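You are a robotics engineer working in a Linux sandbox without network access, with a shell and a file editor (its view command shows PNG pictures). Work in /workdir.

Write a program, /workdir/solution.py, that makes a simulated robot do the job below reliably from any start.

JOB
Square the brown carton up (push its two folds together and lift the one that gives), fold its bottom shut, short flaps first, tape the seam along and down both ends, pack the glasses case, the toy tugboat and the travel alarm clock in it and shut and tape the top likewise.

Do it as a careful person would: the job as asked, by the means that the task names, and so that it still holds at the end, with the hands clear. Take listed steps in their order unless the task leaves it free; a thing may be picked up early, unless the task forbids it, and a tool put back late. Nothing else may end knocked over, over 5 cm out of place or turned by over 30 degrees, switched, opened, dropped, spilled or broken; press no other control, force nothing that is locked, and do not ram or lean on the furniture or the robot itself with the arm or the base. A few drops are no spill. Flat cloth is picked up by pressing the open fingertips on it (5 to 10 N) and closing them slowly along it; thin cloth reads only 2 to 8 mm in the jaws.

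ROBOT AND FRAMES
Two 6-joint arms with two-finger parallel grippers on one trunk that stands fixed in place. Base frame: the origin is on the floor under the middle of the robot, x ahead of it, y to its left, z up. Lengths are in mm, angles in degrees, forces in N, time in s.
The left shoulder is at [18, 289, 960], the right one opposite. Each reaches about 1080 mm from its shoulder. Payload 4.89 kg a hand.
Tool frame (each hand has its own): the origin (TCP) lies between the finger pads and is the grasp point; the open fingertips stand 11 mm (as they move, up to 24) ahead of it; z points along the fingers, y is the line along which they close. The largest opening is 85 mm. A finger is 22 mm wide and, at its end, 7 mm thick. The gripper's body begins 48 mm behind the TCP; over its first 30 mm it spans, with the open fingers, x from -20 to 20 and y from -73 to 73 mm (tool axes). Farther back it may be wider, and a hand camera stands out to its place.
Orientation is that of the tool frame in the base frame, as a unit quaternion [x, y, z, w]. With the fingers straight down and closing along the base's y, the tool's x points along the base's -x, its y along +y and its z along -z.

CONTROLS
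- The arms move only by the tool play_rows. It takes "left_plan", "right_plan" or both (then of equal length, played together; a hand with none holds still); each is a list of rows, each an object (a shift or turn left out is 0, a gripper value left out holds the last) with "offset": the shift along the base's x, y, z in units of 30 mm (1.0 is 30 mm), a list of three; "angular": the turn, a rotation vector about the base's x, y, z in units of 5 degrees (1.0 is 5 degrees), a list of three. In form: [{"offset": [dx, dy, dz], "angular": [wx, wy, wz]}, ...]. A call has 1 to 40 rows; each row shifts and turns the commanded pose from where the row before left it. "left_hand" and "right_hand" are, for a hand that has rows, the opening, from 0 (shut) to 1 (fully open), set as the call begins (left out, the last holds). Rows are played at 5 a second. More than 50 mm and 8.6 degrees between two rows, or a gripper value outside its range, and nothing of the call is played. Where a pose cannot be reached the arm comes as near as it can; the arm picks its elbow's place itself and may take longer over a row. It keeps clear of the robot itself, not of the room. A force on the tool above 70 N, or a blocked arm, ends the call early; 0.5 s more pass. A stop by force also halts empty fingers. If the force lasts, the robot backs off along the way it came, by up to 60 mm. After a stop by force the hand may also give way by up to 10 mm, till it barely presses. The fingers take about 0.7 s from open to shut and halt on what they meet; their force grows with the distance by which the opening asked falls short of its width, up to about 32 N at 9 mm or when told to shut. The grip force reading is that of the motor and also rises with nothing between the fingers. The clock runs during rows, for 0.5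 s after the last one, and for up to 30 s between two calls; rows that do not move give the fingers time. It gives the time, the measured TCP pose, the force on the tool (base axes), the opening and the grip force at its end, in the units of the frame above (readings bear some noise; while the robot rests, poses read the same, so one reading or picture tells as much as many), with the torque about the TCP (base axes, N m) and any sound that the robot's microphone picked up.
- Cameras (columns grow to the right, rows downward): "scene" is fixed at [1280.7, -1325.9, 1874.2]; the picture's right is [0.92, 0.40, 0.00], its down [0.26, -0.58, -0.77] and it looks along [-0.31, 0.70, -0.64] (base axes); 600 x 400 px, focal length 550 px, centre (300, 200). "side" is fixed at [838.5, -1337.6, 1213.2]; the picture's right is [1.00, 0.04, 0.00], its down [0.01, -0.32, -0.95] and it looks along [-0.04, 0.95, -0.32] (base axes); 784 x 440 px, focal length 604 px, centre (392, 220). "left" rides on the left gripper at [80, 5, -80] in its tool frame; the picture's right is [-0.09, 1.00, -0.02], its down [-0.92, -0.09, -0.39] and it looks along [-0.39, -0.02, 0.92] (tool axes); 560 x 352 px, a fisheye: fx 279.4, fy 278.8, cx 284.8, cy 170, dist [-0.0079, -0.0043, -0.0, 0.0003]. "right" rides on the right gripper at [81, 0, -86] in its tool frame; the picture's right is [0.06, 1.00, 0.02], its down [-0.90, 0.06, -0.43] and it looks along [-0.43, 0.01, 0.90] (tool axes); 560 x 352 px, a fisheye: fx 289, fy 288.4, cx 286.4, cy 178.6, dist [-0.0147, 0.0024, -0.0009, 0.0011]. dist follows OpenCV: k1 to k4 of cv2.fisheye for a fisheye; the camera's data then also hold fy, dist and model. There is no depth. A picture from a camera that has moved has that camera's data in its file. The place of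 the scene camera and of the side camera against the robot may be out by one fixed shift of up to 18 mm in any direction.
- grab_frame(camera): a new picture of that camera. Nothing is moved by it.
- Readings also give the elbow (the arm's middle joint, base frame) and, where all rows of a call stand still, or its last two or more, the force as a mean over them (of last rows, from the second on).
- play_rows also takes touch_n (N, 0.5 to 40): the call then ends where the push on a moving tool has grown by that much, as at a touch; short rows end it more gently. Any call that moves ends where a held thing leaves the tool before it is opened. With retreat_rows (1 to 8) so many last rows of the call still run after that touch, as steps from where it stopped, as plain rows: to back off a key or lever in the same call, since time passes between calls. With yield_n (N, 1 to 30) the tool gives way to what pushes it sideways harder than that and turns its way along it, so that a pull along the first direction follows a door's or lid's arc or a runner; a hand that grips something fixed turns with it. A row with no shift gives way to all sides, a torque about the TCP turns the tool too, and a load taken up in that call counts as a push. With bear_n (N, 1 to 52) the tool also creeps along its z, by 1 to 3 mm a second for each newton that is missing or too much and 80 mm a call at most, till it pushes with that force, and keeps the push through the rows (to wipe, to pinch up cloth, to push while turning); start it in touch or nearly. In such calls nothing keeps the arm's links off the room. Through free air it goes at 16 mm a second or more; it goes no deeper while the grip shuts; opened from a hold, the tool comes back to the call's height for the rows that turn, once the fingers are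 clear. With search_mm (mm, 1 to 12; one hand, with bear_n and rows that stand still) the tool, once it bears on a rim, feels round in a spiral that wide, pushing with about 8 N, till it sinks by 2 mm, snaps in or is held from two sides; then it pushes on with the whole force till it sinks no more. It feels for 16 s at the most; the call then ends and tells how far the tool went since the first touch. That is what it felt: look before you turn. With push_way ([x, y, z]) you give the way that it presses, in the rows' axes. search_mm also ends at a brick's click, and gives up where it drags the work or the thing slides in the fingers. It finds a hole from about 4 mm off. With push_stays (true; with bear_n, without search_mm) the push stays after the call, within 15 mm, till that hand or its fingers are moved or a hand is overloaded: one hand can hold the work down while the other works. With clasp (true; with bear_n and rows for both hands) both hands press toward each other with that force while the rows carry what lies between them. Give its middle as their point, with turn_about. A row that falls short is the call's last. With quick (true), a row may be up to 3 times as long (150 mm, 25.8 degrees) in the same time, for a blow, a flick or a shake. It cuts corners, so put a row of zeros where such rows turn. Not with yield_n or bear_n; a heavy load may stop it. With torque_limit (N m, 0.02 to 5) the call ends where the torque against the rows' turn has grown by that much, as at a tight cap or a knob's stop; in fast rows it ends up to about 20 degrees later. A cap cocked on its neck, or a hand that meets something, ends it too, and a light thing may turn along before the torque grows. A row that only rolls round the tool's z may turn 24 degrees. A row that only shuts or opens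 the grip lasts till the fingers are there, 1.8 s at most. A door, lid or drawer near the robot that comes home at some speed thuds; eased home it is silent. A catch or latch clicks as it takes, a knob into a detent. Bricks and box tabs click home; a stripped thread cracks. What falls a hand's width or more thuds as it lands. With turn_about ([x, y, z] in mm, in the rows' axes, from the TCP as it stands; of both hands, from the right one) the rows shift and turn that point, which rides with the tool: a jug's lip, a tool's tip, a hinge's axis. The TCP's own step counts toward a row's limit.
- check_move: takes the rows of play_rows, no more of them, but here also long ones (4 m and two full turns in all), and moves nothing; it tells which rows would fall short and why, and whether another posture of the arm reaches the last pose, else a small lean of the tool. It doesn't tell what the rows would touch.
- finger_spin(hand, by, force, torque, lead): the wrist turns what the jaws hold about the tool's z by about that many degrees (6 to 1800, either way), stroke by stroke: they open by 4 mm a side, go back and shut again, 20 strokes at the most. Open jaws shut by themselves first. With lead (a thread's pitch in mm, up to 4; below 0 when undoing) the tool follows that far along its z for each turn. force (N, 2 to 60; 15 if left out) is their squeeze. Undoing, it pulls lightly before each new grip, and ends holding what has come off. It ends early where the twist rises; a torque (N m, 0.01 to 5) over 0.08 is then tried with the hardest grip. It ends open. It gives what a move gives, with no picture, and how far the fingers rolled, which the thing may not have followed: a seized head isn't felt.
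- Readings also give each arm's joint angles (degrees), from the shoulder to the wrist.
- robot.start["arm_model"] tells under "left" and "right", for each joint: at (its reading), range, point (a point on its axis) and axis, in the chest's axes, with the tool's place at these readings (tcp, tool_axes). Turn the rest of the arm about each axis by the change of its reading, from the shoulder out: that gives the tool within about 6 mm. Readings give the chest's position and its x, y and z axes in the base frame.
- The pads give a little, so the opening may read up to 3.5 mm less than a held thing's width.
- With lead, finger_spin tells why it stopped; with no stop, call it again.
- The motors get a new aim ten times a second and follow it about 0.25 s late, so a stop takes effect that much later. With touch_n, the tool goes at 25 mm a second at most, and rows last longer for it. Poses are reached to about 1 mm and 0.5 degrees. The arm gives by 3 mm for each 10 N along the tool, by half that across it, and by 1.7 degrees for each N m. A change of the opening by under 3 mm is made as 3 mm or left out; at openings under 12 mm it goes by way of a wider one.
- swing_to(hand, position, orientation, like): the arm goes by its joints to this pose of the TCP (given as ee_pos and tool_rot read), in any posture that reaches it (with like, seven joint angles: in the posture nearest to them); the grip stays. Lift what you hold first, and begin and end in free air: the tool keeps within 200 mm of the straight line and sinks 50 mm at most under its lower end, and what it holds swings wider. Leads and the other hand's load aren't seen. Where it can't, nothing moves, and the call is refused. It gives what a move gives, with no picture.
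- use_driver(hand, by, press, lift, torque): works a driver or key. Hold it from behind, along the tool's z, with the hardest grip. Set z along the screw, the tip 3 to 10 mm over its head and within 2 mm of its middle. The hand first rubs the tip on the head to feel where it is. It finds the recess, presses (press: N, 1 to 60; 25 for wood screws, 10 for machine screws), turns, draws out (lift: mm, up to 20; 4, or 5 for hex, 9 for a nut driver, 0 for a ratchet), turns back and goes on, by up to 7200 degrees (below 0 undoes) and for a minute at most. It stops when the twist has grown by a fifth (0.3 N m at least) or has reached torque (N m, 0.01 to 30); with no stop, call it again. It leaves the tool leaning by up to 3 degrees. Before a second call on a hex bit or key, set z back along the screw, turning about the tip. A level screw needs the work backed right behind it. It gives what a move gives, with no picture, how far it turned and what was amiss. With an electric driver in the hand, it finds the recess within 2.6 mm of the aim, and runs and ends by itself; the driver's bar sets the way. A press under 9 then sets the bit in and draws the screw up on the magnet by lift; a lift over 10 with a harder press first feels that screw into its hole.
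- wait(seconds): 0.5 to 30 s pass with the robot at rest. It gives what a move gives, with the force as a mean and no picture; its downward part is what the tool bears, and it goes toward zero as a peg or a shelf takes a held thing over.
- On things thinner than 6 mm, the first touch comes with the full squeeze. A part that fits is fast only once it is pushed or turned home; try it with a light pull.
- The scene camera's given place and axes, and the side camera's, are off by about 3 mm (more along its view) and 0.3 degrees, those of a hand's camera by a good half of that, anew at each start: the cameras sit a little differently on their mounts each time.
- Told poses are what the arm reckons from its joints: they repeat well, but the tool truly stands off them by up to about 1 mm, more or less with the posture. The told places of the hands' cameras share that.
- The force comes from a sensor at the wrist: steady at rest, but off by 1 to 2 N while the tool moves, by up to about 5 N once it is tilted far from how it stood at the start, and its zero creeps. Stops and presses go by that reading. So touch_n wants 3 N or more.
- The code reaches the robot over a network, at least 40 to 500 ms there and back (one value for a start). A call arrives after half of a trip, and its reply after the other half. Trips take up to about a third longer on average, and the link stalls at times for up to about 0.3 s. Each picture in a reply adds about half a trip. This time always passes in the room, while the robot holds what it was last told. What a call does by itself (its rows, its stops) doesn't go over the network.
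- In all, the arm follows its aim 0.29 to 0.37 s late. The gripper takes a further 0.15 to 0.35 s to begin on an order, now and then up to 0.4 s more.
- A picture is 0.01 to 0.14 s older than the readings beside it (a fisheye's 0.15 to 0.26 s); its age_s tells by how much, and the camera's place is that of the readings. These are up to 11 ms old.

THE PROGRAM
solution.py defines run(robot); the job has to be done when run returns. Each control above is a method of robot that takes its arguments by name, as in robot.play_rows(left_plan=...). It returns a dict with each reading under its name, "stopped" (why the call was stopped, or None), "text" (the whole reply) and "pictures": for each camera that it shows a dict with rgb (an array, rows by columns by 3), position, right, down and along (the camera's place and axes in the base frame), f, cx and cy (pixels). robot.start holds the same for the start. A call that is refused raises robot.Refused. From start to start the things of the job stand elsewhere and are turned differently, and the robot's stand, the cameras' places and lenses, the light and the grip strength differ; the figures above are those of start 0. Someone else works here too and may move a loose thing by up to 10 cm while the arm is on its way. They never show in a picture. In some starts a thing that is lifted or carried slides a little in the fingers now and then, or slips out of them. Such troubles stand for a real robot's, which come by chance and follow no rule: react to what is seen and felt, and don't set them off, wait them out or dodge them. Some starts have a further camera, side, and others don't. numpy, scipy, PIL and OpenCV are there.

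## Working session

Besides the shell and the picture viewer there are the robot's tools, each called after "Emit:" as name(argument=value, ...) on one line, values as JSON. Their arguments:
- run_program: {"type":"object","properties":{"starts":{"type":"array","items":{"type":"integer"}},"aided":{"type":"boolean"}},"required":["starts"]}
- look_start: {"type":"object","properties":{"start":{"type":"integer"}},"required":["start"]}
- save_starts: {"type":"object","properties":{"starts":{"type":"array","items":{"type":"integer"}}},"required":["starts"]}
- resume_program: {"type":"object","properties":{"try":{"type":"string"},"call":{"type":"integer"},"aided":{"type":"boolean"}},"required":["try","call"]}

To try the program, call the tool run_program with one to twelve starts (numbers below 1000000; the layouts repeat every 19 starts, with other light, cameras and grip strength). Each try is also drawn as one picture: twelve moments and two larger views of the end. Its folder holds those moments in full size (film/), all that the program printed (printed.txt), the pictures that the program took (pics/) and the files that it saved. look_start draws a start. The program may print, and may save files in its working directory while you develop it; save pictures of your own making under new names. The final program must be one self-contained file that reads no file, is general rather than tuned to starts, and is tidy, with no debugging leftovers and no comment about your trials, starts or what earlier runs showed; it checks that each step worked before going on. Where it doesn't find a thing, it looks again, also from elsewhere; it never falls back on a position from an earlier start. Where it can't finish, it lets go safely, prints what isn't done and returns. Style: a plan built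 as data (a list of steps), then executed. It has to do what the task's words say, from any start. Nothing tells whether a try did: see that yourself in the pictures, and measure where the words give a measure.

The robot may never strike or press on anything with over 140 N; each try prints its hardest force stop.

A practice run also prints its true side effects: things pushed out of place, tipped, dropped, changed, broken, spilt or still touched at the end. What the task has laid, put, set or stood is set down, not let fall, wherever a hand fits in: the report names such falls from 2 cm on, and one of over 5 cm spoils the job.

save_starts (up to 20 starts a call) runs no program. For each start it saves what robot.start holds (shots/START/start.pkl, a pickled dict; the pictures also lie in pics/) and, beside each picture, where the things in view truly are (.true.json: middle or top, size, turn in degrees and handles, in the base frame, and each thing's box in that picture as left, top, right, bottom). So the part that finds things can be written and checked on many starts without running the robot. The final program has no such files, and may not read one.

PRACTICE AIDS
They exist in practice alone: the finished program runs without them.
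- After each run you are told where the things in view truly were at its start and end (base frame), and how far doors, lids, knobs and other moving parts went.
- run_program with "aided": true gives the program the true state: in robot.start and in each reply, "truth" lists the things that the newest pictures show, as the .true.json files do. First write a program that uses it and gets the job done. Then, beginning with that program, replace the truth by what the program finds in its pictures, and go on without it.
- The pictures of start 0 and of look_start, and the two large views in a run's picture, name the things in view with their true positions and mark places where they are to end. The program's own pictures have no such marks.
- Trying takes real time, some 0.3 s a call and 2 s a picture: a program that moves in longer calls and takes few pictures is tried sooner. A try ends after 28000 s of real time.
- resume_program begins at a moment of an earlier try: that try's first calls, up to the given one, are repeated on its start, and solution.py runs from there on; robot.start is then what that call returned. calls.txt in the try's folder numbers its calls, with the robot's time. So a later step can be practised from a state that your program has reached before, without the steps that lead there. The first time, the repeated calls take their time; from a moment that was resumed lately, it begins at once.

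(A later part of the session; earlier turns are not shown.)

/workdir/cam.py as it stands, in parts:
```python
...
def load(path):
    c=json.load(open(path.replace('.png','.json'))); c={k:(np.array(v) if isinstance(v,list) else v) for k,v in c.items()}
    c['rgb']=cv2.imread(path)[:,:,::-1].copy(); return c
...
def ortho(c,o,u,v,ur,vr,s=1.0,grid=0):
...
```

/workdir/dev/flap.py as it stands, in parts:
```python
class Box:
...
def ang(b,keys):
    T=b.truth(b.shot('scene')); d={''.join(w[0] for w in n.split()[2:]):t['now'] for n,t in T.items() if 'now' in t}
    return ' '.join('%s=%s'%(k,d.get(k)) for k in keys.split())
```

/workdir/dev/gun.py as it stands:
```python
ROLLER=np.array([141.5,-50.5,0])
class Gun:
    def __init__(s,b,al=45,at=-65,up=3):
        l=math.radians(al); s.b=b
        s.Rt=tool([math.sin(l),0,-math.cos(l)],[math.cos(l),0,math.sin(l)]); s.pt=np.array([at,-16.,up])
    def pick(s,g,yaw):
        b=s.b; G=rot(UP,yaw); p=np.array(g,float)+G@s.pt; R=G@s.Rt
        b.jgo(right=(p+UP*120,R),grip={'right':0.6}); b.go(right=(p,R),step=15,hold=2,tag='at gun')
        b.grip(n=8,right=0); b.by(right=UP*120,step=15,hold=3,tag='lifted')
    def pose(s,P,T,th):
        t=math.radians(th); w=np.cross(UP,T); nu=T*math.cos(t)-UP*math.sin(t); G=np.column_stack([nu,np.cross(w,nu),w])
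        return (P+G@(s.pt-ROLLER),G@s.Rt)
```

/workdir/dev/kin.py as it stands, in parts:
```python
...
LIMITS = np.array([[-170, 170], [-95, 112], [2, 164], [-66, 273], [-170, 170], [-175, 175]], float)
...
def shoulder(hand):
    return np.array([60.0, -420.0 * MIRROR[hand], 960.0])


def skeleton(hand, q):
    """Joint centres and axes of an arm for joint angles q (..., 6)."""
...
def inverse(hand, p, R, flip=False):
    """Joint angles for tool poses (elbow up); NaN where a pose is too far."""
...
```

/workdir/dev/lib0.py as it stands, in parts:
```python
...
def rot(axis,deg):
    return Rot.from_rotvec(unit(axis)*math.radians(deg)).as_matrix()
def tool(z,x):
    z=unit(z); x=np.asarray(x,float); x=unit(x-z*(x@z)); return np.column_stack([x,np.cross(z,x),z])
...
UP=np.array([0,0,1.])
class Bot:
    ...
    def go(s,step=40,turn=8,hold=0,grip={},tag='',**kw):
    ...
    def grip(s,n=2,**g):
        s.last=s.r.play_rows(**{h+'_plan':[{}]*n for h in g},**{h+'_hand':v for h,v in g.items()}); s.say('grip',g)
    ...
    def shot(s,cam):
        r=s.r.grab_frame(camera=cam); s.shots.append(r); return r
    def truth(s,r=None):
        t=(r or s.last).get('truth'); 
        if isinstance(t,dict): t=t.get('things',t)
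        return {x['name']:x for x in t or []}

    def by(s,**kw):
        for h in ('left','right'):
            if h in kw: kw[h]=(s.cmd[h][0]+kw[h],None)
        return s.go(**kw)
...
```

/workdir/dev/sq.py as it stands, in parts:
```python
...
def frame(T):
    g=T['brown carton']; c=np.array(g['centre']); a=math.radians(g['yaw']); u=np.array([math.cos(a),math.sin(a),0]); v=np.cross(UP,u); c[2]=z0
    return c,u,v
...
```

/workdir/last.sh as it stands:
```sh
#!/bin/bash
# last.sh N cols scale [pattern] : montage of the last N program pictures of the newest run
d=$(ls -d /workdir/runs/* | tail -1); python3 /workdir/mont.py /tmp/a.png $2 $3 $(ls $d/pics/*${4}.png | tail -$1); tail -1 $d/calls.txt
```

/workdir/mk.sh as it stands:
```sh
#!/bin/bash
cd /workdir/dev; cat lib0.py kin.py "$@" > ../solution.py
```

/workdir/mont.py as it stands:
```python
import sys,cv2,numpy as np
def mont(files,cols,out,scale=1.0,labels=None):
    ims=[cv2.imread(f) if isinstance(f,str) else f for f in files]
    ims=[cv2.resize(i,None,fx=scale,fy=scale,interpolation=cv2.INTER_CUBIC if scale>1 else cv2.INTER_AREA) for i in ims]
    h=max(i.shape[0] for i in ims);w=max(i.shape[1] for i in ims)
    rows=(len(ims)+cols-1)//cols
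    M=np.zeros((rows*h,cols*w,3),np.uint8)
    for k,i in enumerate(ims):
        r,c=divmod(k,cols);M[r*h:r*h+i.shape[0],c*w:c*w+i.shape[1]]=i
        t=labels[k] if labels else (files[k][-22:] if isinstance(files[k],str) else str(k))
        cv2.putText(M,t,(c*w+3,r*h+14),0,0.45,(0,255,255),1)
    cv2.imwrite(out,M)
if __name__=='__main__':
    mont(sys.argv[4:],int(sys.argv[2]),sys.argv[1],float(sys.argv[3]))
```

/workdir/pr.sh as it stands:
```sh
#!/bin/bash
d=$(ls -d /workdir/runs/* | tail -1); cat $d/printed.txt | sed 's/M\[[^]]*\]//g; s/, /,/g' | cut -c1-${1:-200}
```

View /tmp/a.png

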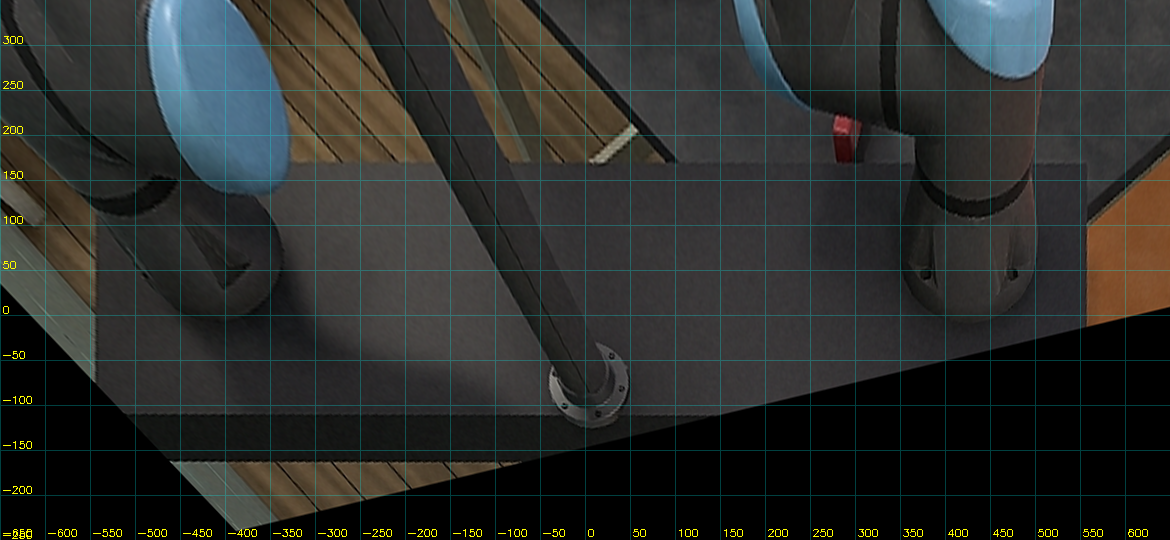

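```bash
cd /workdir
cat > dev/col.py <<'E'
def hand_balls(opening):
    """Spheres (x, y, z, radius) that cover the gripper and its camera, in the tool frame."""
    half = opening / 2
    tip, knuckle = np.interp(opening, [29, 51, 85], [24.5, 21, 11]), np.interp(opening, [0, 85], [44, 57])
    balls = [(0, 0, -72, 28), (0, 0, -105, 40), (0, 0, -140, 41), (-36, 0, -102, 28), (82, 0, -98, 32), (55, 0, -118, 22)]
    for s in (-1, 1):
        balls += [(0, s * (half + 3), tip - 10, 11), (0, s * (half + 6), tip - 28, 14), (0, s * (half + 12), tip - 46, 19),
                  (0, s * knuckle, -55, 21), (0, s * (knuckle - 4), -80, 21)]
    return np.array(balls, float)


def arm_balls(hand, q, extra):
    """Centres (..., n, 3) and radii of spheres along an arm; extra ones ride with the tool."""
    s, top = skeleton(hand, q), shoulder(hand)
    n, elbow, wrist, hub, z = s['n'], s['elbow'], s['wrist'], s['hub'], s['R'][..., 2]
    links = [(top + 0 * n - 110 * UP, top + 0 * n + 10 * UP, 3, 66), (top + 80 * n, top + 150 * n, 2, 66),
             (top + 138 * n, elbow + 138 * n, 8, 54), (elbow + 20 * n, elbow + 150 * n, 3, 64),
             (elbow + 7 * n, wrist + 7 * n, 9, 44), (wrist - 15 * n, wrist + 134 * n, 4, 46),
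             (wrist + 134 * n - 0.15 * (hub - wrist - 134 * n), hub, 3, 46), (hub - 20 * z, hub + 70 * z, 3, 45)]
    centres = [a + (b - a) * t for a, b, count, _ in links for t in np.linspace(0, 1, count)]
    radii = [r for _, _, count, r in links for _ in range(count)]
    riding = s['p'][..., None, :] + extra[:, :3] @ np.swapaxes(s['R'], -1, -2)
    return np.concatenate([np.stack(centres, -2), riding], -2), np.concatenate([radii, extra[:, 3]])


ROOT, FAR_END, LINKS = slice(0, 11), slice(25, None), 35
BODY = [(np.array([30, 0, 772.0]), np.eye(3), np.array([140, 550, 25.0])),
        (np.array([-80, 0, 1300.0]), np.eye(3), np.array([30, 30, 600.0]))]


def box_gap(balls, box):
    (centres, radii), (middle, axes, half) = balls, box
    d = np.abs((centres - middle) @ axes) - half
    return (np.linalg.norm(np.maximum(d, 0), axis=-1) + np.minimum(d.max(-1), 0) - radii).min(-1)


def ball_gap(one, two):
    a, b = one[0], two[0]
    square = (a * a).sum(-1)[..., :, None] + (b * b).sum(-1)[..., None, :] - 2 * a @ np.swapaxes(b, -1, -2)
    return (np.sqrt(np.maximum(square, 0)) - one[1][:, None] - two[1]).min((-1, -2))


def part(balls, which):
    return balls[0][..., which, :], balls[1][which]


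def self_gap(balls):
    end = part(balls, FAR_END)
    return np.min([ball_gap(end, part(balls, ROOT)), ball_gap(part(balls, slice(LINKS, None)), part(balls, slice(11, 24)))]
                  + [box_gap(end, box) for box in BODY], 0)
E
cat > /tmp/pre.py <<'E'
for f in ('lib0','kin','col'): exec(open('/workdir/dev/%s.py'%f).read())
np.set_printoptions(precision=0,suppress=True,linewidth=200)
E
cat > /tmp/t.py <<'E'
exec(open('/tmp/pre.py').read()); exec(open('/workdir/dev/gun.py').read())
for al in (45,10):
    g=Gun(None,al); G=rot(UP,-52); p=np.array([358,-361,745.])+G@g.pt; R=G@g.Rt
    for dz in (120,105,90,75,60,30,0):
        q=inverse('right',p+UP*dz,R); print(al,dz,q,self_gap(arm_balls('right',q,hand_balls(51))).round())
E
python3 /tmp/t.py
```

```text
45 120 [  30.   -2.  159.  164.  134. -101.] 27.0
45 105 [  30.    3.  160.  171.  134. -101.] 22.0
45 90 [  30.    9.  160.  177.  134. -101.] 18.0
45 75 [  30.   15.  161.  183.  134. -101.] 15.0
45 60 [  30.   21.  161.  190.  134. -101.] 14.0
45 30 [  30.   33.  161.  202.  134. -101.] 17.0
45 0 [  30.   44.  159.  212.  134. -101.] 26.0
10 120 [  -0.  -26.  155.  135.   98. -129.] 53.0
10 105 [  -0.  -22.  156.  140.   98. -129.] 43.0
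10 90 [  -0.  -19.  158.  145.   98. -129.] 33.0
10 75 [  -0.  -14.  159.  151.   98. -129.] 24.0
10 60 [  -0.   -9.  161.  157.   98. -129.] 16.0
10 30 [  -0.    3.  163.  171.   98. -129.] 3.0
10 0 [  -0.   16.  164.  186.   98. -129.] -5.0
```

```bash
cd /workdir && cat > /tmp/t.py <<'E'
exec(open('/tmp/pre.py').read()); exec(open('/workdir/dev/gun.py').read())
import itertools
z0=716
def ok(q): 
    m=np.minimum(q-LIMITS[:,0],LIMITS[:,1]-q); m[...,2]=np.minimum(m[...,2],q[...,2]-15); m[...,4]=np.minimum(m[...,4],q[...,4]-12)
    return np.nan_to_num(m,nan=-99).min()
def test(c,yaw,al,th1,th2,s=1):
    T=np.array([math.cos(math.radians(yaw)),math.sin(math.radians(yaw)),0]); w=np.cross(UP,T)
    g=Gun(None,al); g.Rt=g.Rt@np.diag([s,s,1])
    gb=np.array([[38,10,0,60],[135,-40,0,33],[90,-20,0,35],[-130,-16,0,22]],float); gb[:,:3]=(gb[:,:3]-g.pt)@g.Rt
    ex=np.vstack([hand_balls(20),gb]); worst=999
    for zt in (z0+174,z0+100):
        C=np.array([c[0],c[1],zt])
        path=[(C-T*150-UP*45,th1),(C-T*126-UP*45,th1),(C-T*126,th1+10),(C-T*100+UP*12,95),(C+UP*12,110),(C+T*113+UP*12,125),(C+T*126,th2),(C+T*126-UP*50,th2),(C+T*140-UP*50,115)]
        P=[g.pose(p,T,t) for p,t in path]; q=inverse('right',np.array([p for p,_ in P]),np.array([R for _,R in P]))
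        if ok(q)<3 or np.abs(np.diff(q,axis=0)).max()>120: return -99
        B=arm_balls('right',q,ex); m=min(self_gap(B).min()-25,(part(B,slice(11,-4))[0][...,2]-B[1][11:-4]-z0).min())
        def best(cands,idx):
            Q=inverse('left',np.array([p for p,_ in cands]),np.array([R for _,R in cands])); r=-99
            for qq in Q:
                if ok(qq)<3: continue
                H=arm_balls('left',qq,hand_balls(60)); Hn=part(H,np.r_[0:LINKS+6])
                r=max(r,min(self_gap(H)-25,ball_gap((B[0][idx],B[1]),Hn).min()))
            return r
        h1=[(C+T*70+UP*12,tool(-(UP+T*l),T*k)) for l in (0,.4,.8) for k in(1,-1)]
        h2=[(C-w*62+T*d+UP*15,tool(-(UP-w*l+T*l2),w*k)) for l in (.5,1) for l2 in (0,) for k in(1,-1) for d in(-50,0,50)]
        worst=min(worst,m,best(h1,[0,1,2,3]),best(h2,list(range(3,9))))
    return worst
for al in (10,30,50):
  print('alpha',al)
  for c in ((500,0),(600,-100),(600,0),(600,100),(700,-100),(700,0),(700,-200),(780,-100)):
    print(c,' '.join('%d:%d'%(y,m) for y in range(0,360,15) for m in [max(test(c,y,al,65,145,s) for s in(1,-1))] if m>0))
E
time python3 /tmp/t.py
```

```text
alpha 10
(500, 0) 
(600, -100) 
(600, 0) 
(600, 100) 
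(700, -100) 120:16 135:43 150:43
(700, 0) 120:16 135:43 150:43
(700, -200) 135:43
(780, -100) 135:16 150:43
alpha 30
(500, 0) 135:11 150:6 165:4
(600, -100) 120:16 135:6 150:4
(600, 0) 135:7 150:4 165:3 180:9
(600, 100) 150:5 165:3
(700, -100) 135:32 150:33
(700, 0) 135:35 150:36
(700, -200) 135:42 150:30
(780, -100) 135:16 150:43
alpha 50
(500, 0) 150:9 165:13 180:15
(600, -100) 135:34 150:40 165:43
(600, 0) 150:42 165:43
(600, 100) 150:9 165:43
(700, -100) 135:18 150:43
(700, 0) 150:43
(700, -200) 135:18 150:43
(780, -100) 
real	0m3.102s
user	0m3.239s
sys	0m0.051s
```

```bash
cd /workdir
cat > /tmp/t.py <<'E'
exec(open('/tmp/pre.py').read()); exec(open('/workdir/dev/gun.py').read())
for yaw in (-94,86):
 for al in (45,):
  for s in (1,):
    T=np.array([math.cos(math.radians(yaw)),math.sin(math.radians(yaw)),0]); C=np.array([575,-9,890.])
    g=Gun(None,al); g.Rt=g.Rt@np.diag([s,s,1]); G=rot(UP,-49)
    print(yaw,al,s,'pick',inverse('left',np.array([360,-354,745.])+G@g.pt,G@g.Rt))
    for p,t in [(C-T*150-UP*45,65),(C-T*126,75),(C-T*100+UP*12,95),(C+UP*12,100),(C+T*113+UP*12,110),(C+T*126,145),(C+T*126-UP*50,145),(C+T*140-UP*50,115)]:
        q=inverse('left',*g.pose(p,T,t)); print(t,q,self_gap(arm_balls('left',q,hand_balls(20))).round())
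E
python3 /tmp/t.py
```

```text
-94 45 1 pick [  65.   56.   96.  196.  101. -168.]
65 [ -3.  37.  61.  49.  78. 157.] 128.0
75 [  4.  37.  50.  41.  79. 169.] 122.0
95 [  16.   48.   27.   29.   85. -168.] 108.0
100 [  25.   nan   nan   nan   82. -158.] nan
110 [  36.   nan   nan   nan   80. -144.] nan
145 [  45.   nan   nan   nan   88. -116.] nan
145 [  45.   nan   nan   nan   88. -116.] nan
115 [  39.   nan   nan   nan   81. -139.] nan
86 45 1 pick [  65.   56.   96.  196.  101. -168.]
65 [ 58.  51.  51. 117. 138.  36.] 92.0
75 [ 54.  38.  65. 128. 131.  34.] 100.0
95 [ 45.  22.  89. 150. 114.  34.] 118.0
100 [ 33.  10. 106. 160. 104.  28.] 128.0
110 [ 11.  -3. 122. 167.  81.  19.] 149.0
145 [-21.   6. 138. 189.  35.  24.] 152.0
145 [-21.  15. 140. 200.  35.  24.] 143.0
115 [  2.   1. 131. 179.  71.  17.] 153.0
```

```bash
cd /workdir && cat > /tmp/t.py <<'E'
exec(open('/tmp/pre.py').read()); exec(open('/workdir/dev/gun.py').read())
yaw=86;T=np.array([math.cos(math.radians(yaw)),math.sin(math.radians(yaw)),0]); C=np.array([575,-9,890.]); w=np.cross(UP,T)
g=Gun(None,45)
gb=np.array([[38,10,0,60],[135,-40,0,33],[90,-20,0,35],[-130,-16,0,22]],float); gb[:,:3]=(gb[:,:3]-g.pt)@g.Rt
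ex=np.vstack([hand_balls(20),gb])
path=[(C-T*150-UP*45,65),(C-T*126,75),(C-T*100+UP*12,85),(C+UP*12,100),(C+T*113+UP*12,110),(C+T*126,145),(C+T*126-UP*50,145),(C+T*140-UP*50,115)]
B=arm_balls('left',np.array([inverse('left',*g.pose(p,T,t)) for p,t in path]),ex)
for d in (30,80):
  for l in (0,.4,.8):
    for k in (1,-1):
        q=inverse('right',C+T*d+UP*12,tool(-(UP+T*l),T*k)); print(d,l,k,q,ball_gap(B,arm_balls('right',q,hand_balls(85))))
for d in (-50,30):
  for l in (.5,1):
    for k in (1,-1):
        q=inverse('right',C+T*d-w*60+UP*12,tool(-(UP-w*l),w*k)); print(d,l,k,q,ball_gap(B,arm_balls('right',q,hand_balls(51))))
E
python3 /tmp/t.py
```

```text
30 0 1 [ 29.  31.  87. 117.  90. 123.] [-41. -75. -60. -52. -75. -28. -10. -48.]
30 0 -1 [ 29.  31.  87. 117.  90. -57.] [-41. -75. -60. -74. -58.  22.  35. -11.]
30 0.4 1 [ 35.  39.  71.  96. 107. 131.] [-21. -57. -73. -57. -86. -47. -56. -78.]
30 0.4 -1 [ 35.  39.  71.  96. 107. -49.] [-21. -57. -73. -59. -86. -12.  -6. -51.]
30 0.8 1 [ 39.  48.  58.  77. 117. 140.] [-36. -81. -45. -55. -74. -51. -62. -64.]
30 0.8 -1 [ 39.  48.  58.  77. 117. -40.] [-36. -81. -45. -55. -74. -51. -33. -81.]
80 0 1 [ 33.  35.  79. 114.  90. 127.] [-30. -56. -75. -57. -83. -78. -39. -40.]
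80 0 -1 [ 33.  35.  79. 114.  90. -53.] [-30. -56. -75. -57. -83. -28.  -6. -42.]
80 0.4 1 [ 38.  45.  61.  91. 106. 134.] [-23. -75. -48. -49. -76. -74. -71. -64.]
80 0.4 -1 [ 38.  45.  61.  91. 106. -46.] [-23. -75. -48. -49. -66. -59. -46. -64.]
80 0.8 1 [ 41.  55.  44.  70. 116. 142.] [-60. -94. -39. -57. -59. -86. -59. -84.]
80 0.8 -1 [ 41.  55.  44.  70. 116. -38.] [-60. -94. -39. -57. -75. -86. -77. -84.]
-50 0.5 1 [17. 42. 65. 82. 81. 19.] [-10. -47. -17. -58.  53. 103. 113.  72.]
-50 0.5 -1 [  17.   42.   65.   82.   81. -161.] [-10. -47. -17. -14.  60. 103. 113.  72.]
-50 1 1 [16. 55. 44. 56. 76. 14.] [-65. -85. -42. -19.  67. 107. 117.  81.]
-50 1 -1 [  16.   55.   44.   56.   76. -166.] [-65. -85. -42.  12.  74. 107. 117.  81.]
30 0.5 1 [23. 49. 52. 77. 78. 24.] [-29. -77. -44. -13. -23.  42.  46.  16.]
30 0.5 -1 [  23.   49.   52.   77.   78. -156.] [-29. -77. -44.  13.   8.  42.  46.  16.]
30 1 1 [21. 64. 26. 48. 73. 18.] [-88. -55. -28.  10.   3.  41.  51.  28.]
30 1 -1 [  21.   64.   26.   48.   73. -162.] [-88. -55. -28.  12.  28.  41.  51.  28.]
```

```bash
cd /workdir && cat > /tmp/t.py <<'E'
exec(open('/tmp/pre.py').read()); exec(open('/workdir/dev/gun.py').read())
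g=Gun(None,45)
for c in ((430,-260),(450,-300),(420,-340),(470,-330)):
  for yaw in (-50,-30,-10,10):
    G=rot(UP,yaw); p=np.array([*c,745.])+G@g.pt
    print(c,yaw,end=' ')
    for h in ('left','right'):
        q=inverse(h,p+np.array([0,60,120])[:,None]*UP,np.array([G@g.Rt]*3)); print(q[0],self_gap(arm_balls(h,q,hand_balls(51))).min().round(),end=' ')
    print()
E
python3 /tmp/t.py
```

```text
(430, -260) -50 [  54.   52.  109.  206.   93. -177.] 17.0 [ 38.  35. 142. 179. 135. -93.] 68.0 
(430, -260) -30 [  62.   54.  102.  196.  112. -156.] 2.0 [  33.   47.  152.  223.  129. -125.] 29.0 
(430, -260) -10 [  67.   56.   91.  175.  126. -133.] 21.0 [  18.   67.  159.  267.  110. -159.] -11.0 
(430, -260) 10 [  69.   59.   76.  146.  134. -105.] 54.0 [-14.  95. 165. -58.  73. 163.] -92.0 
(450, -300) -50 [  55.   55.  101.  201.   93. -177.] 34.0 [  31.   38.  145.  192.  134. -103.] 60.0 
(450, -300) -30 [  62.   57.   93.  190.  112. -156.] 8.0 [  24.   52.  153.  236.  125. -136.] 18.0 
(450, -300) -10 [  67.   59.   82.  170.  126. -133.] 21.0 [   4.   73.  160.  277.  100. -170.] -33.0 
(450, -300) 10 [  69.   64.   66.  141.  134. -106.] 54.0 [-30.  99. 166. -57.  63. 150.] -91.0 
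(420, -340) -50 [  59.   56.   96.  197.   96. -174.] 14.0 [  27.   41.  152.  206.  134. -108.] 51.0 
(420, -340) -30 [  66.   59.   88.  185.  114. -153.] 4.0 [  17.   64.  160.  258.  121. -143.] -10.0 
(420, -340) -10 [  70.   62.   75.  163.  128. -129.] 25.0 [-15. 103. 165. -47.  86. 176.] nan 
(420, -340) 10 [  72.   67.   57.  132.  134. -102.] 55.0 [nan nan nan nan nan nan] nan 
(470, -330) -50 [  55.   57.   94.  196.   93. -177.] 52.0 [  25.   40.  145.  201.  133. -111.] 53.0 
(470, -330) -30 [  62.   59.   87.  186.  112. -157.] 20.0 [  16.   54.  154.  243.  120. -144.] 10.0 
(470, -330) -10 [  66.   63.   74.  166.  126. -134.] 24.0 [  -6.   74.  160.  279.   93. -177.] -39.0 
(470, -330) 10 [  68.   68.   56.  136.  134. -107.] 57.0 [-37.  91. 166. -68.  59. 143.] -93.0 
```

```bash
cd /workdir && python3 - <<'E'
s=open('/workdir/dev/gun.py').read()
s=s.replace('''    def pose(s''','''    def carry(s,h,g,yaw,g2,yaw2):
        b=s.b; G=rot(UP,yaw); p=np.array(g,float)+G@s.pt; R=G@s.Rt; G2=rot(UP,yaw2); p2=np.array(g2,float)+G2@s.pt
        b.jgo(**{h:(p+UP*120,R)},grip={h:0.6}); b.go(**{h:(p,R)},step=15,hold=2,tag='at gun')
        b.grip(n=8,**{h:0}); b.go(**{h:[(p+UP*30,R),(p2+UP*30,G2@s.Rt)]},step=15,hold=3,tag='carried'); b.shot(h)
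        b.go(**{h:(p2,G2@s.Rt)},step=8,hold=2); b.grip(n=6,**{h:0.6}); b.by(**{h:UP*150})
    def pose(s''')
open('/workdir/dev/gun.py','w').write(s)
E
cat > dev/e11.py <<'E'
def run(robot):
    b=Bot(robot); b.quiet=True
    B=Box(b,[575,-9,840],-94); u,v,c=B.u,B.v,B.c; T=-u
    hold=(b.cmd['left'][0]-UP*10,b.cmd['left'][1])
    b.by(left=-UP*9,step=3,hold=20)
    b.by(left=UP*200); b.jgo(right=(np.array([500,-560,1150.]),tool(-UP,[0,-1,0])))
    b.jgo(left=(np.array([380,-60,1080.]),tool(-UP,[0,-1,0])))
    Gun(b,al=25).carry('left',[360,-354,745],-49,[430,-290,745],-60)
    b.jgo(left=(np.array([380,-60,1080.]),tool(-UP,[0,-1,0])))
    b.jgo(left=(hold[0]+UP*150,hold[1]),grip={'left':1}); b.go(left=hold,step=10,hold=2,tag='hold'); print(ang(b,'bbf fbf'))
    t=b.truth(b.shot('scene')).get('red tape gun'); print(t)
    g=Gun(b,al=45); g.pick([430,-290,745],-60); b.shot('right')
    P=c-T*(113.75+12+30)+UP*0
    b.by(right=UP*200); b.jgo(right=g.pose(P+UP*60,T,65),tag='over'); b.go(right=g.pose(P,T,65),hold=3,tag='before')
    for cam in('scene','side','right'): r=b.shot(cam)
    print([t for n,t in b.truth(b.shot('scene')).items() if 'gun' in n or 'tape' in n])
E
./mk.sh flap.py gun.py e11.py
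```

```text
(no output)
```

Emit:
resume_program(try="020_start4", call=94, aided=true)

```text
start 4: the program ran to its end; ended at 192 s after 9 calls; force stops 0; side effects: none; picture: runs/024_start4/film.png
truly, at the start (base frame, mm): brown carton middle [577.0, -6.0, 718.0], turned -94.0 degrees; glasses case middle [895.0, 138.0, 732.0], turned -50.0 degrees; brown carton inside top [535.0, -3.0, 794.0], turned -94.0 degrees; toy tugboat middle [861.0, 45.0, 738.0], turned 64.0 degrees; travel alarm clock middle [800.0, 132.0, 743.0], turned -133.0 degrees; leaflet middle [807.0, -292.0, 848.0], turned -126.0 degrees; brown carton back top flap middle [652.0, -161.0, 727.0], turned to 0.0 degrees (shut 90.0, open 0.0); brown carton back wall middle [566.0, -155.0, 727.0], turned to 178.0 degrees (shut 90.0, open 0.0); brown carton back bottom flap middle [480.0, -149.0, 727.0], turned to 0.0 degrees (shut 90.0, open 0.0); brown carton front top flap middle [663.0, -12.0, 718.0], turned to 0.0 degrees (shut 90.0, open 0.0); red tape gun middle [358.0, -361.0, 745.0], turned -52.0 degrees; brown carton left top flap middle [661.0, 23.0, 724.0], turned to 0.0 degrees (shut 90.0, open 0.0); brown carton left wall middle [579.0, 29.0, 724.0], turned to 2.0 degrees (shut 90.0, open 0.0); brown carton front bottom flap middle [490.0, 0.0, 718.0], turned to 0.0 degrees (shut 90.0, open 0.0)
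truly, at the end (base frame, mm): brown carton middle [498.0, -4.0, 840.0], turned -94.0 degrees; glasses case middle [895.0, 138.0, 732.0], turned -50.0 degrees; brown carton inside top [575.0, -9.0, 882.0], turned -94.0 degrees; toy tugboat middle [861.0, 45.0, 738.0], turned 64.0 degrees; travel alarm clock middle [800.0, 132.0, 743.0], turned -133.0 degrees; red tape gun middle [360.0, -354.0, 745.0], turned -49.0 degrees; brown carton right wall middle [567.0, -121.0, 840.0], turned to 89.7 degrees (shut 90.0, open 0.0); brown carton right top flap middle [567.0, -121.0, 757.0], turned to -0.0 degrees (shut 90.0, open 0.0); brown carton right bottom flap middle [570.0, -83.0, 886.0], turned to 87.1 degrees (shut 90.0, open 0.0); brown carton front top flap middle [499.0, -4.0, 753.0], turned to 1.2 degrees (shut 90.0, open 0.0); brown carton front bottom flap middle [528.0, -6.0, 912.0], turned to 51.5 degrees (shut 90.0, open 0.0)
truly, parts that move: brown carton back top flap turns from 90 (shut) to 0 (open) degrees: 0 at the start, 0 to 0.7 on the way, 0.6 at the end; brown carton back wall turns from 90 (shut) to 0 (open) degrees: 178 at the start, 90.2 to 178 on the way, 90.3 at the end; brown carton back bottom flap turns from 90 (shut) to 0 (open) degrees: 0 at the start, 0 to 89.3 on the way, 50.6 at the end; brown carton front top flap turns from 90 (shut) to 0 (open) degrees: 0 at the start, 0 to 1.3 on the way, 1.2 at the end; brown carton left top flap turns from 90 (shut) to 0 (open) degrees: 0 at the start, 0 to 0 on the way, 0 at the end; brown carton left wall turns from 90 (shut) to 0 (open) degrees: 2 at the start, 2 to 89.8 on the way, 89.7 at the end; brown carton front bottom flap turns from 90 (shut) to 0 (open) degrees: 0 at the start, 0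 to 90.3 on the way, 51.5 at the end; brown carton left bottom flap turns from 90 (shut) to 0 (open) degrees: 89.1 at the start, 87.2 to 90 on the way, 87.2 at the end
   (cont) stopped in row 4 (left hand): the held thing left 
!!! left hand out of reach, approached as far as the arm can: row 5 (row 5: the arm would meet the other arm; short by 11.0 mm and 0.0 degrees)
```

```bash
cd /workdir && ./last.sh 6 3 0.8
```

```text
103 191.7 s play_rows
```

View /tmp/a.png

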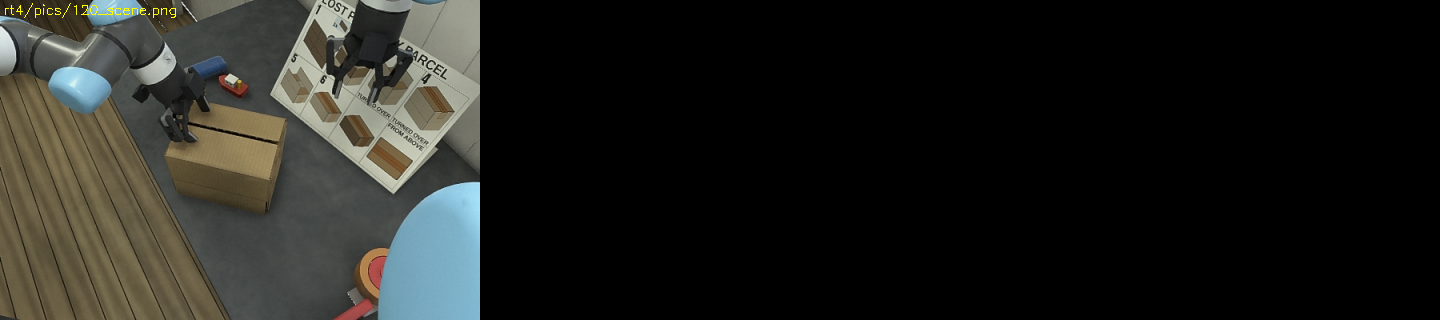

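```bash
mkdir -p /workdir/src && cd /workdir && cat > src/a_geometry.py <<'E'
"""Squares up a flat carton, tapes its bottom, packs three things into it and tapes its top.

Lengths are in mm, angles in degrees, forces in N. Poses are 4 x 4 matrices in the robot's base frame.
"""
import itertools
import math
import re

import cv2
import numpy as np
from scipy.optimize import least_squares
from scipy.spatial.transform import Rotation


class Trouble(Exception):
    """A step could not be done, or its check failed."""


# ---------------------------------------------------------------- poses

X, Y, Z = np.eye(3)
HANDS = ('left', 'right')
OTHER = {'left': 'right', 'right': 'left'}


def sin(degrees):
    return np.sin(np.radians(degrees))


def cos(degrees):
    return np.cos(np.radians(degrees))


def unit(vector):
    return np.asarray(vector, float) / np.linalg.norm(vector)


def frame(origin=(0, 0, 0), axes=np.eye(3)):
    pose = np.eye(4)
    pose[:3, :3], pose[:3, 3] = axes, origin
    return pose


def turn(axis, degrees):
    return frame(axes=Rotation.from_rotvec(unit(axis) * math.radians(degrees)).as_matrix())


def placed(x, y, z, yaw):
    return frame((x, y, z)) @ turn(Z, yaw)


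def moved(pose, by):
    return frame(by) @ pose


def inv(pose):
    return np.linalg.inv(pose)


def apply(pose, points):
    return np.asarray(points, float) @ pose[:3, :3].T + pose[:3, 3]


def yaw_of(pose):
    return math.degrees(math.atan2(pose[1, 0], pose[0, 0]))


def wrap(degrees, period=360):
    return (degrees + period / 2) % period - period / 2


def distance(a, b):
    """How far two poses are apart, as a length and an angle."""
    return np.linalg.norm(a[:3, 3] - b[:3, 3]), math.degrees(Rotation.from_matrix(a[:3, :3].T @ b[:3, :3]).magnitude())


def between(a, b, count):
    """count poses on the straight way from a to b, b included."""
    spin = Rotation.from_matrix(b[:3, :3] @ a[:3, :3].T).as_rotvec()
    return [frame(a[:3, 3] + (b - a)[:3, 3] * t, Rotation.from_rotvec(spin * t).as_matrix() @ a[:3, :3])
            for t in np.arange(1, count + 1) / count]


def tool_at(point, back, camera, contact=(0, 0, 0)):
    """Tool pose with its point `contact` at `point`, the wrist toward `back` and the camera toward `camera`."""
    z = -unit(back)
    x = unit(camera - z * (camera @ z))
    return frame(point, np.column_stack([x, np.cross(z, x), z])) @ frame(-np.asarray(contact, float))


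def leaning(toward, degrees):
    return Z * cos(degrees) + toward * sin(degrees)


E
cat > src/b_arm.py <<'E'
# ---------------------------------------------------------------- arm model

MIRROR = {'left': -1, 'right': 1}
LIMITS = np.array([[-120, 120], [-80, 108], [5, 161], [-62, 269], [12, 166], [-171, 171]], float)
UPPER_ARM, FOREARM, OFFSET, LINK, HAND = 425.0, 392.2, 134.0, 100.0, 242.0
STROKE = 85.0
BODY = [(frame((30, 0, 772)), np.array([140, 550, 25])), (frame((-80, 0, 1300)), np.array([30, 30, 600]))]
ROOT, MIDDLE, FAR_END, RIDING = slice(0, 11), slice(11, 24), slice(25, None), slice(35, None)
OWN_MARGIN = 22.0
NOTHING = np.zeros((0, 4))


def shoulder(hand):
    return np.array([60.0, -420.0 * MIRROR[hand], 960.0])


def skeleton(hand, q):
    """Lateral axis, elbow, two wrist centres and tool pose for joint angles q (..., 6)."""
    m = MIRROR[hand]
    q1, q2, q3, q4, q5, q6 = np.moveaxis(np.asarray(q, float)[..., None], -2, 0)
    ahead = cos(q1) * X + sin(m * q1) * Y
    lateral = m * np.cross(Z, ahead)
    elbow = shoulder(hand) + UPPER_ARM * (sin(q2) * ahead + cos(q2) * Z)
    wrist = elbow + FOREARM * (sin(q2 + q3) * ahead + cos(q2 + q3) * Z)
    pitch = q2 + q3 - q4
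    link = cos(pitch) * ahead - sin(pitch) * Z
    z = lateral * cos(q5) - (sin(pitch) * ahead + cos(pitch) * Z) * sin(q5)
    x = -link * cos(q6) - np.cross(z, link) * sin(m * q6)
    hub = wrist + OFFSET * lateral + LINK * link
    pose = np.zeros(z.shape[:-1] + (4, 4))
    pose[..., :3, :], pose[..., 3, 3] = np.stack([x, np.cross(z, x), z, hub + HAND * z], -1), 1
    return lateral, elbow, wrist, hub, pose


def joints_for(hand, poses):
    """Joint angles (elbow up) for tool poses; NaN where a pose is too far."""
    poses, m = np.asarray(poses), MIRROR[hand]
    x, z = poses[..., :3, 0], poses[..., :3, 2]
    d = poses[..., :3, 3] - HAND * z - shoulder(hand)
    with np.errstate(invalid='ignore'):
        r = np.sqrt(d[..., 0] ** 2 + d[..., 1] ** 2 - OFFSET ** 2)
        heading = np.arctan2(d[..., 1], d[..., 0]) - np.arctan2(m * OFFSET, r)
        ahead = np.stack([np.cos(heading), np.sin(heading), 0 * heading], -1)
        q5 = np.arccos(np.clip(m * (np.cross(Z, ahead) * z).sum(-1), -1, 1))
        pitch = np.arctan2(-(z * ahead).sum(-1), -z[..., 2])
        link = np.cos(pitch)[..., None] * ahead - np.sin(pitch)[..., None] * Z
        r, h = r - LINK * np.cos(pitch), d[..., 2] + LINK * np.sin(pitch)
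        q3 = np.arccos((r ** 2 + h ** 2 - UPPER_ARM ** 2 - FOREARM ** 2) / (2 * UPPER_ARM * FOREARM))
        q2 = np.arctan2(r, h) - np.arctan2(FOREARM * np.sin(q3), UPPER_ARM + FOREARM * np.cos(q3))
        q6 = m * np.arctan2((np.cross(x, link) * z).sum(-1), -(link * x).sum(-1))
        q = np.degrees(np.stack([m * heading, q2, q3, q2 + q3 - pitch, q5, q6], -1))
        q[..., 3] = (q[..., 3] + 76) % 360 - 76
    return q


def joint_room(q):
    """Degrees left to the nearest joint limit; negative where a pose can't be reached."""
    return np.nan_to_num(np.minimum(q - LIMITS[:, 0], LIMITS[:, 1] - q), nan=-99).min(-1)


def fingertip(opening):
    """How far the fingertips stand ahead of the TCP."""
    return float(np.interp(opening, [0, 29, 51, 68, 85], [24.5, 24, 21, 17, 11]))


def hand_balls(opening):
    """Spheres (x, y, z, radius) over the gripper and its camera, in the tool frame."""
    half, tip, knuckle = opening / 2, fingertip(opening), 44 + opening * 0.15
    finger = [(half + 3, tip - 10, 11), (half + 6, tip - 28, 14), (half + 12, tip - 46, 19),
              (knuckle, -55, 21), (knuckle - 4, -80, 21)]
    return np.array([(0, 0, -72, 28), (0, 0, -105, 40), (0, 0, -140, 41), (-36, 0, -102, 28), (82, 0, -98, 32),
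                     (55, 0, -118, 22)] + [(0, side * y, z, r) for y, z, r in finger for side in (-1, 1)], float)


def arm_balls(hand, q, riding):
    """Centres (..., n, 3) and radii of spheres along an arm and on what rides with its tool."""
    n, elbow, wrist, hub, pose = skeleton(hand, q)
    top, z, bend = shoulder(hand) + 0 * n, pose[..., :3, 2], wrist + OFFSET * n
    links = [(top - 110 * Z, top + 10 * Z, 3, 66), (top + 80 * n, top + 150 * n, 2, 66),
             (top + 138 * n, elbow + 138 * n, 8, 54), (elbow + 20 * n, elbow + 150 * n, 3, 64),
             (elbow + 7 * n, wrist + 7 * n, 9, 44), (wrist - 15 * n, bend, 4, 46),
             (bend - 0.15 * (hub - bend), hub, 3, 46), (hub - 20 * z, hub + 70 * z, 3, 45)]
    centres = np.stack([a + (b - a) * t for a, b, count, _ in links for t in np.linspace(0, 1, count)], -2)
    radii = [radius for _, _, count, radius in links for _ in range(count)]
    carried = pose[..., None, :3, 3] + riding[:, :3] @ np.swapaxes(pose[..., :3, :3], -1, -2)
    return np.concatenate([centres, carried], -2), np.concatenate([radii, riding[:, 3]])


def part(balls, which):
    return balls[0][..., which, :], balls[1][which]


def box_gap(balls, box):
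    (centres, radii), (pose, half) = balls, box
    d = np.abs((centres - pose[:3, 3]) @ pose[:3, :3]) - half
    return (np.linalg.norm(np.maximum(d, 0), axis=-1) + np.minimum(d.max(-1), 0) - radii).min(-1)


def ball_gap(one, two):
    a, b = one[0], two[0]
    square = (a * a).sum(-1)[..., :, None] + (b * b).sum(-1)[..., None, :] - 2 * a @ np.swapaxes(b, -1, -2)
    return (np.sqrt(np.maximum(square, 0)) - one[1][:, None] - two[1]).min((-1, -2))


def own_gap(balls):
    """Room between an arm's far end and the rest of the robot, less the margin its controller keeps."""
    end = part(balls, FAR_END)
    gaps = [ball_gap(end, part(balls, ROOT)), ball_gap(part(balls, RIDING), part(balls, MIDDLE))]
    return np.min(gaps + [box_gap(end, box) for box in BODY], 0) - OWN_MARGIN


def find_route(start, goal, is_free):
    """A short chain of joint postures from start to goal whose links are free (two random trees)."""
    def is_open(a, b):
        return is_free(np.linspace(a, b, int(np.abs((b - a) * weight).max() / 1.5) + 2))

    def climb(tree, k):
        return [tree[k][0]] + (climb(tree, tree[k][1]) if k else [])

    weight = np.array([1, 1, 0.7, 0.4, 0.35, 0.25])
    random = np.random.default_rng(0)
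    low = np.maximum(np.minimum(start, goal) - 45, LIMITS[:, 0])
    high = np.minimum(np.maximum(start, goal) + 45, LIMITS[:, 1])
    trees, chain = [[(start, 0)], [(goal, 0)]], [start, goal] if is_open(start, goal) else None
    for attempt in range(0 if chain else 2500):
        target, tips = random.uniform(low, high), []
        for tree in trees if attempt % 2 else trees[::-1]:
            k = int(np.argmin(np.linalg.norm((np.array([q for q, _ in tree]) - target) * weight, axis=1)))
            way = target - tree[k][0]
            if not tips:
                target = tree[k][0] + way * min(1, random.uniform(3, 20) / np.linalg.norm(way * weight))
            if is_open(tree[k][0], target):
                tree.append((target, k))
                tips.append(target)
            else:
                break
        if len(tips) == 2:
            chain = climb(trees[0], len(trees[0]) - 1)[::-1] + climb(trees[1], len(trees[1]) - 1)[1:]
            break
    if chain is None:
        return None
    for _ in range(60 if len(chain) > 2 else 0):
        i, j = sorted(random.choice(len(chain) - 1, 2, replace=False))
        a, b = (chain[k] + (chain[k + 1] - chain[k]) * random.random() for k in (i, j))
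        if is_open(a, b):
            chain[i + 1:j + 1] = [a, b]
    return chain


E
cat > src/c_motion.py <<'E'
# ---------------------------------------------------------------- moving the arms

class Arms:
    """Drives both arms, and keeps them clear of each other, the table and the boxes in `things`."""

    def __init__(self, robot):
        self.robot = robot
        self.reply = robot.wait(seconds=0.5)
        self.aim = {hand: self.pose(hand) for hand in HANDS}
        self.load = {hand: NOTHING for hand in HANDS}
        self.table = None
        self.things = {}

    def pose(self, hand):
        return frame(self.reply[hand + '_ee_pos'], Rotation.from_quat(self.reply[hand + '_tool_rot']).as_matrix())

    def joints(self, hand):
        return np.delete(np.array(self.reply[hand + '_joint angles'], float), 2)

    def opening(self, hand):
        return self.reply[hand + '_opening']

    def force(self, hand):
        return np.array(self.reply.get(hand + '_mean force') or self.reply[hand + '_contact_force'], float)

    def balls(self, hand, q=None, opening=None):
        riding = np.vstack([hand_balls(self.opening(hand) if opening is None else opening), self.load[hand]])
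        return arm_balls(hand, self.joints(hand) if q is None else q, riding)

    def room_gap(self, balls, skip=()):
        moving = part(balls, slice(8, None))
        gaps = [box_gap(moving, box) for name, box in self.things.items() if name not in skip]
        return np.min(gaps + [(moving[0][..., 2] - moving[1]).min(-1) - self.table], 0)

    def gap(self, hand, q, skip=(), opening=None):
        balls = self.balls(hand, q, opening)
        apart = ball_gap(balls, self.balls(OTHER[hand])) - OWN_MARGIN
        return np.min([own_gap(balls), apart, self.room_gap(balls, skip)], 0)

    def wait(self, seconds):
        self.reply = self.robot.wait(seconds=seconds)

    def play(self, ways, step=40, rest=2, grips=None, **options):
        """Moves hands together through their lists of poses. Returns whether a touch ended the move."""
        ways = {hand: way if isinstance(way, list) else [way] for hand, way in ways.items()}
        rows = {hand: [self.aim[hand]] for hand in ways}
        for goals in zip(*ways.values()):
            spans = [distance(rows[hand][-1], goal) for hand, goal in zip(ways, goals)]
            count = max(max(1, math.ceil(length / step), math.ceil(angle / min(8, step / 2))) for length, angle in spans)
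            for hand, goal in zip(ways, goals):
                rows[hand] += between(rows[hand][-1], goal, count)
        rows = {hand: poses[1:] + poses[-1:] * rest for hand, poses in rows.items()}
        while all(rows.values()):
            plans = {hand + '_plan': as_rows(self.aim[hand], poses[:40]) for hand, poses in rows.items()}
            openings = {hand + '_hand': width / STROKE for hand, width in (grips or {}).items()}
            self.reply = self.robot.play_rows(**plans, **openings, **options)
            stop, short = self.reply['stopped'] or '', re.search('.*out of reach.*', self.reply['text'])
            for hand, poses in rows.items():
                self.aim[hand] = self.pose(hand) if stop or short else poses[:40][-1]
            if short:
                raise Trouble(short.group())
            if 'held thing left' in stop:
                done = int(re.search(r'row (\d+)', stop).group(1)) - 1
                rows = {hand: between(self.aim[hand], poses[done], 3) + poses[done + 1:] for hand, poses in rows.items()}
            elif 'touch' in stop and 'touch_n' in options:
                return True
            elif stop:
                raise Trouble(stop)
            else:
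                rows = {hand: poses[40:] for hand, poses in rows.items()}
        return False

    def shift(self, ways, **options):
        return self.play({hand: moved(self.aim[hand], by) for hand, by in ways.items()}, **options)

    def grip(self, hand, width):
        self.play({hand: self.aim[hand]}, rest=6, grips={hand: width})

    def travel(self, hand, goal, opening=None, skip=(), margin=25):
        """Takes one hand through free air to a pose; the other arm stays where it is."""
        start, end = self.joints(hand), joints_for(hand, goal)
        if joint_room(end) < 0:
            raise Trouble('the %s hand cannot reach %s' % (hand, goal[:3, 3].round()))
        widest = max(self.opening(hand), opening or 0)
        ends = self.gap(hand, np.array([start, end]), skip, widest)
        if ends[1] < 0:
            raise Trouble('there is no room for the %s arm at %s' % (hand, goal[:3, 3].round()))

        def is_free(q):
            away = np.abs(q[:, None] - [start, end]).max(-1)
            return np.all(self.gap(hand, q, skip, widest) > np.minimum((ends - 2 + 0.6 * away).min(-1), margin))

        chain = find_route(start, end, is_free)
        if chain is None:
            raise Trouble('the %s arm finds no way to %s' % (hand, goal[:3, 3].round()))
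        postures = [q for a, b in zip(chain, chain[1:]) for q in np.linspace(a, b, int(np.abs(b - a).max() / 4) + 2)[1:]]
        way = list(skeleton(hand, np.array(postures))[-1][:-1]) + [goal]
        self.play({hand: way}, step=45, grips=None if opening is None else {hand: opening})


def as_rows(start, poses):
    return [{'offset': ((b - a)[:3, 3] / 30).tolist(),
             'angular': (Rotation.from_matrix(b[:3, :3] @ a[:3, :3].T).as_rotvec(degrees=True) / 5).tolist()}
            for a, b in zip([start] + poses, poses)]


E
cat > dev/fake.py <<'E'
"""Kinematics-only stand-in for the robot, for dry runs."""
import numpy as np
from scipy.spatial.transform import Rotation
class Fake:
    class Refused(Exception): pass
    def __init__(s,G,state):
        s.G=G; s.start=state; s.t=0; s.n=0
        s.P={h:G['frame'](state[h+'_ee_pos'],Rotation.from_quat(state[h+'_tool_rot']).as_matrix()) for h in('left','right')}
        s.o={h:state[h+'_opening'] for h in s.P}
    def reply(s,text='',stopped=None):
        r={'time':s.t,'text':text,'stopped':stopped,'pictures':{},'truth':[]}
        for h,P in s.P.items():
            r.update({h+'_ee_pos':list(P[:3,3].round(1)),h+'_tool_rot':list(Rotation.from_matrix(P[:3,:3]).as_quat()),h+'_contact_force':[0,0,0],h+'_moment':[0,0,0],h+'_opening':s.o[h],h+'_gripper_force':0,h+'_joint angles':list(np.insert(s.G['joints_for'](h,P),2,0))})
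        return r
    def wait(s,seconds): s.t+=seconds; return s.reply()
    def grab_frame(s,camera): return {'pictures':{},'truth':[]}
    def play_rows(s,**k):
        G=s.G; H=[h for h in s.P if h+'_plan' in k]; s.n+=1
        for h in H:
            if h+'_hand' in k: s.o[h]=85*k[h+'_hand']
        for i in range(len(k[H[0]+'_plan'])):
            q0={h:G['joints_for'](h,s.P[h]) for h in s.P}
            for h in H:
                r=k[h+'_plan'][i]; assert np.linalg.norm(r['offset'])*30<=50 and np.linalg.norm(r['angular'])*5<=8.6
                s.P[h]=G['frame'](s.P[h][:3,3]+30*np.array(r['offset']),Rotation.from_rotvec(5*np.array(r['angular']),degrees=True).as_matrix()@s.P[h][:3,:3])
            q={h:G['joints_for'](h,s.P[h]) for h in s.P}; B={h:G['arm_balls'](h,q[h],G['hand_balls'](s.o[h])) for h in s.P}
            for h in H:
                if G['joint_room'](q[h])<-3 or np.abs(q[h]-q0[h]).max()>45: return s.reply('%s hand out of reach: joints %s -> %s'%(h,q0[h].round(),q[h].round()))
                if G['own_gap'](B[h])<0: return s.reply('%s hand out of reach: body %s'%(h,q[h].round()))
            g=G['ball_gap'](B['left'],B['right'])
            if g<10: print('   [fake] arms gap %.0f'%g)
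            s.t+=0.2
        s.t+=0.7
        return s.reply()
E
cat > dev/dbg.py <<'E'
def truth(a,cam='scene'):
    t=a.robot.grab_frame(camera=cam).get('truth')
    if isinstance(t,dict): t=t.get('things',t)
    return {x['name']:x for x in t or []}
def ang(a,keys='',cam='scene'):
    T=truth(a,cam); d={''.join(w[0] for w in n.split()[2:]):t['now'] for n,t in T.items() if 'now' in t}
    s=' '.join('%s=%s'%(k,d.get(k)) for k in keys.split())
    t=T.get('brown carton inside')
    return s+(' box %s %s'%(t['top'],t['yaw']) if t else '')
def say(a,tag,hands=HANDS):
    print(tag,' | '.join('%s p%s F%s M%s o%.1f'%(h[0],a.reply[h+'_ee_pos'],a.force(h).tolist(),a.reply[h+'_moment'],a.opening(h)) for h in hands).replace(', ',','))
E
cat > mk.sh <<'E'
#!/bin/bash
# mk.sh dev/x.py ... : core + given files -> solution.py
cd /workdir; cat src/[a-c]_*.py dev/dbg.py "$@" > solution.py
E
cat > dry.py <<'E'
import sys,json,pickle,time; sys.path.insert(0,'/workdir/dev')
from fake import *
G={}; exec(open('/workdir/solution.py').read(),G)
st=pickle.load(open('/workdir/shots/%s/start.pkl'%sys.argv[1],'rb'))
if len(sys.argv)>2: st.update(eval(sys.argv[2]))
f=Fake(G,st); t=time.time(); G['run'](f); print('sim %.0f s, %d calls, cpu %.1f'%(f.t,f.n,time.time()-t))
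E
python3 - <<'E'
import cv2,numpy as np,sys,glob
sys.path.insert(0,'/workdir')
from cam import *; from mont import mont
import json
ims=[]
for s in range(19):
    c=load('/workdir/shots/%d/pics/000_scene.png'%s)
    ims.append(ortho(c,np.array([0,0,720.]),np.array([0,-1,0.]),np.array([1,0,0.]),(-700,1000),(100,1500),0.23,200))
mont(ims,5,'/tmp/a.png',1,[str(s) for s in range(19)])
E
```

```text
(no output)
```

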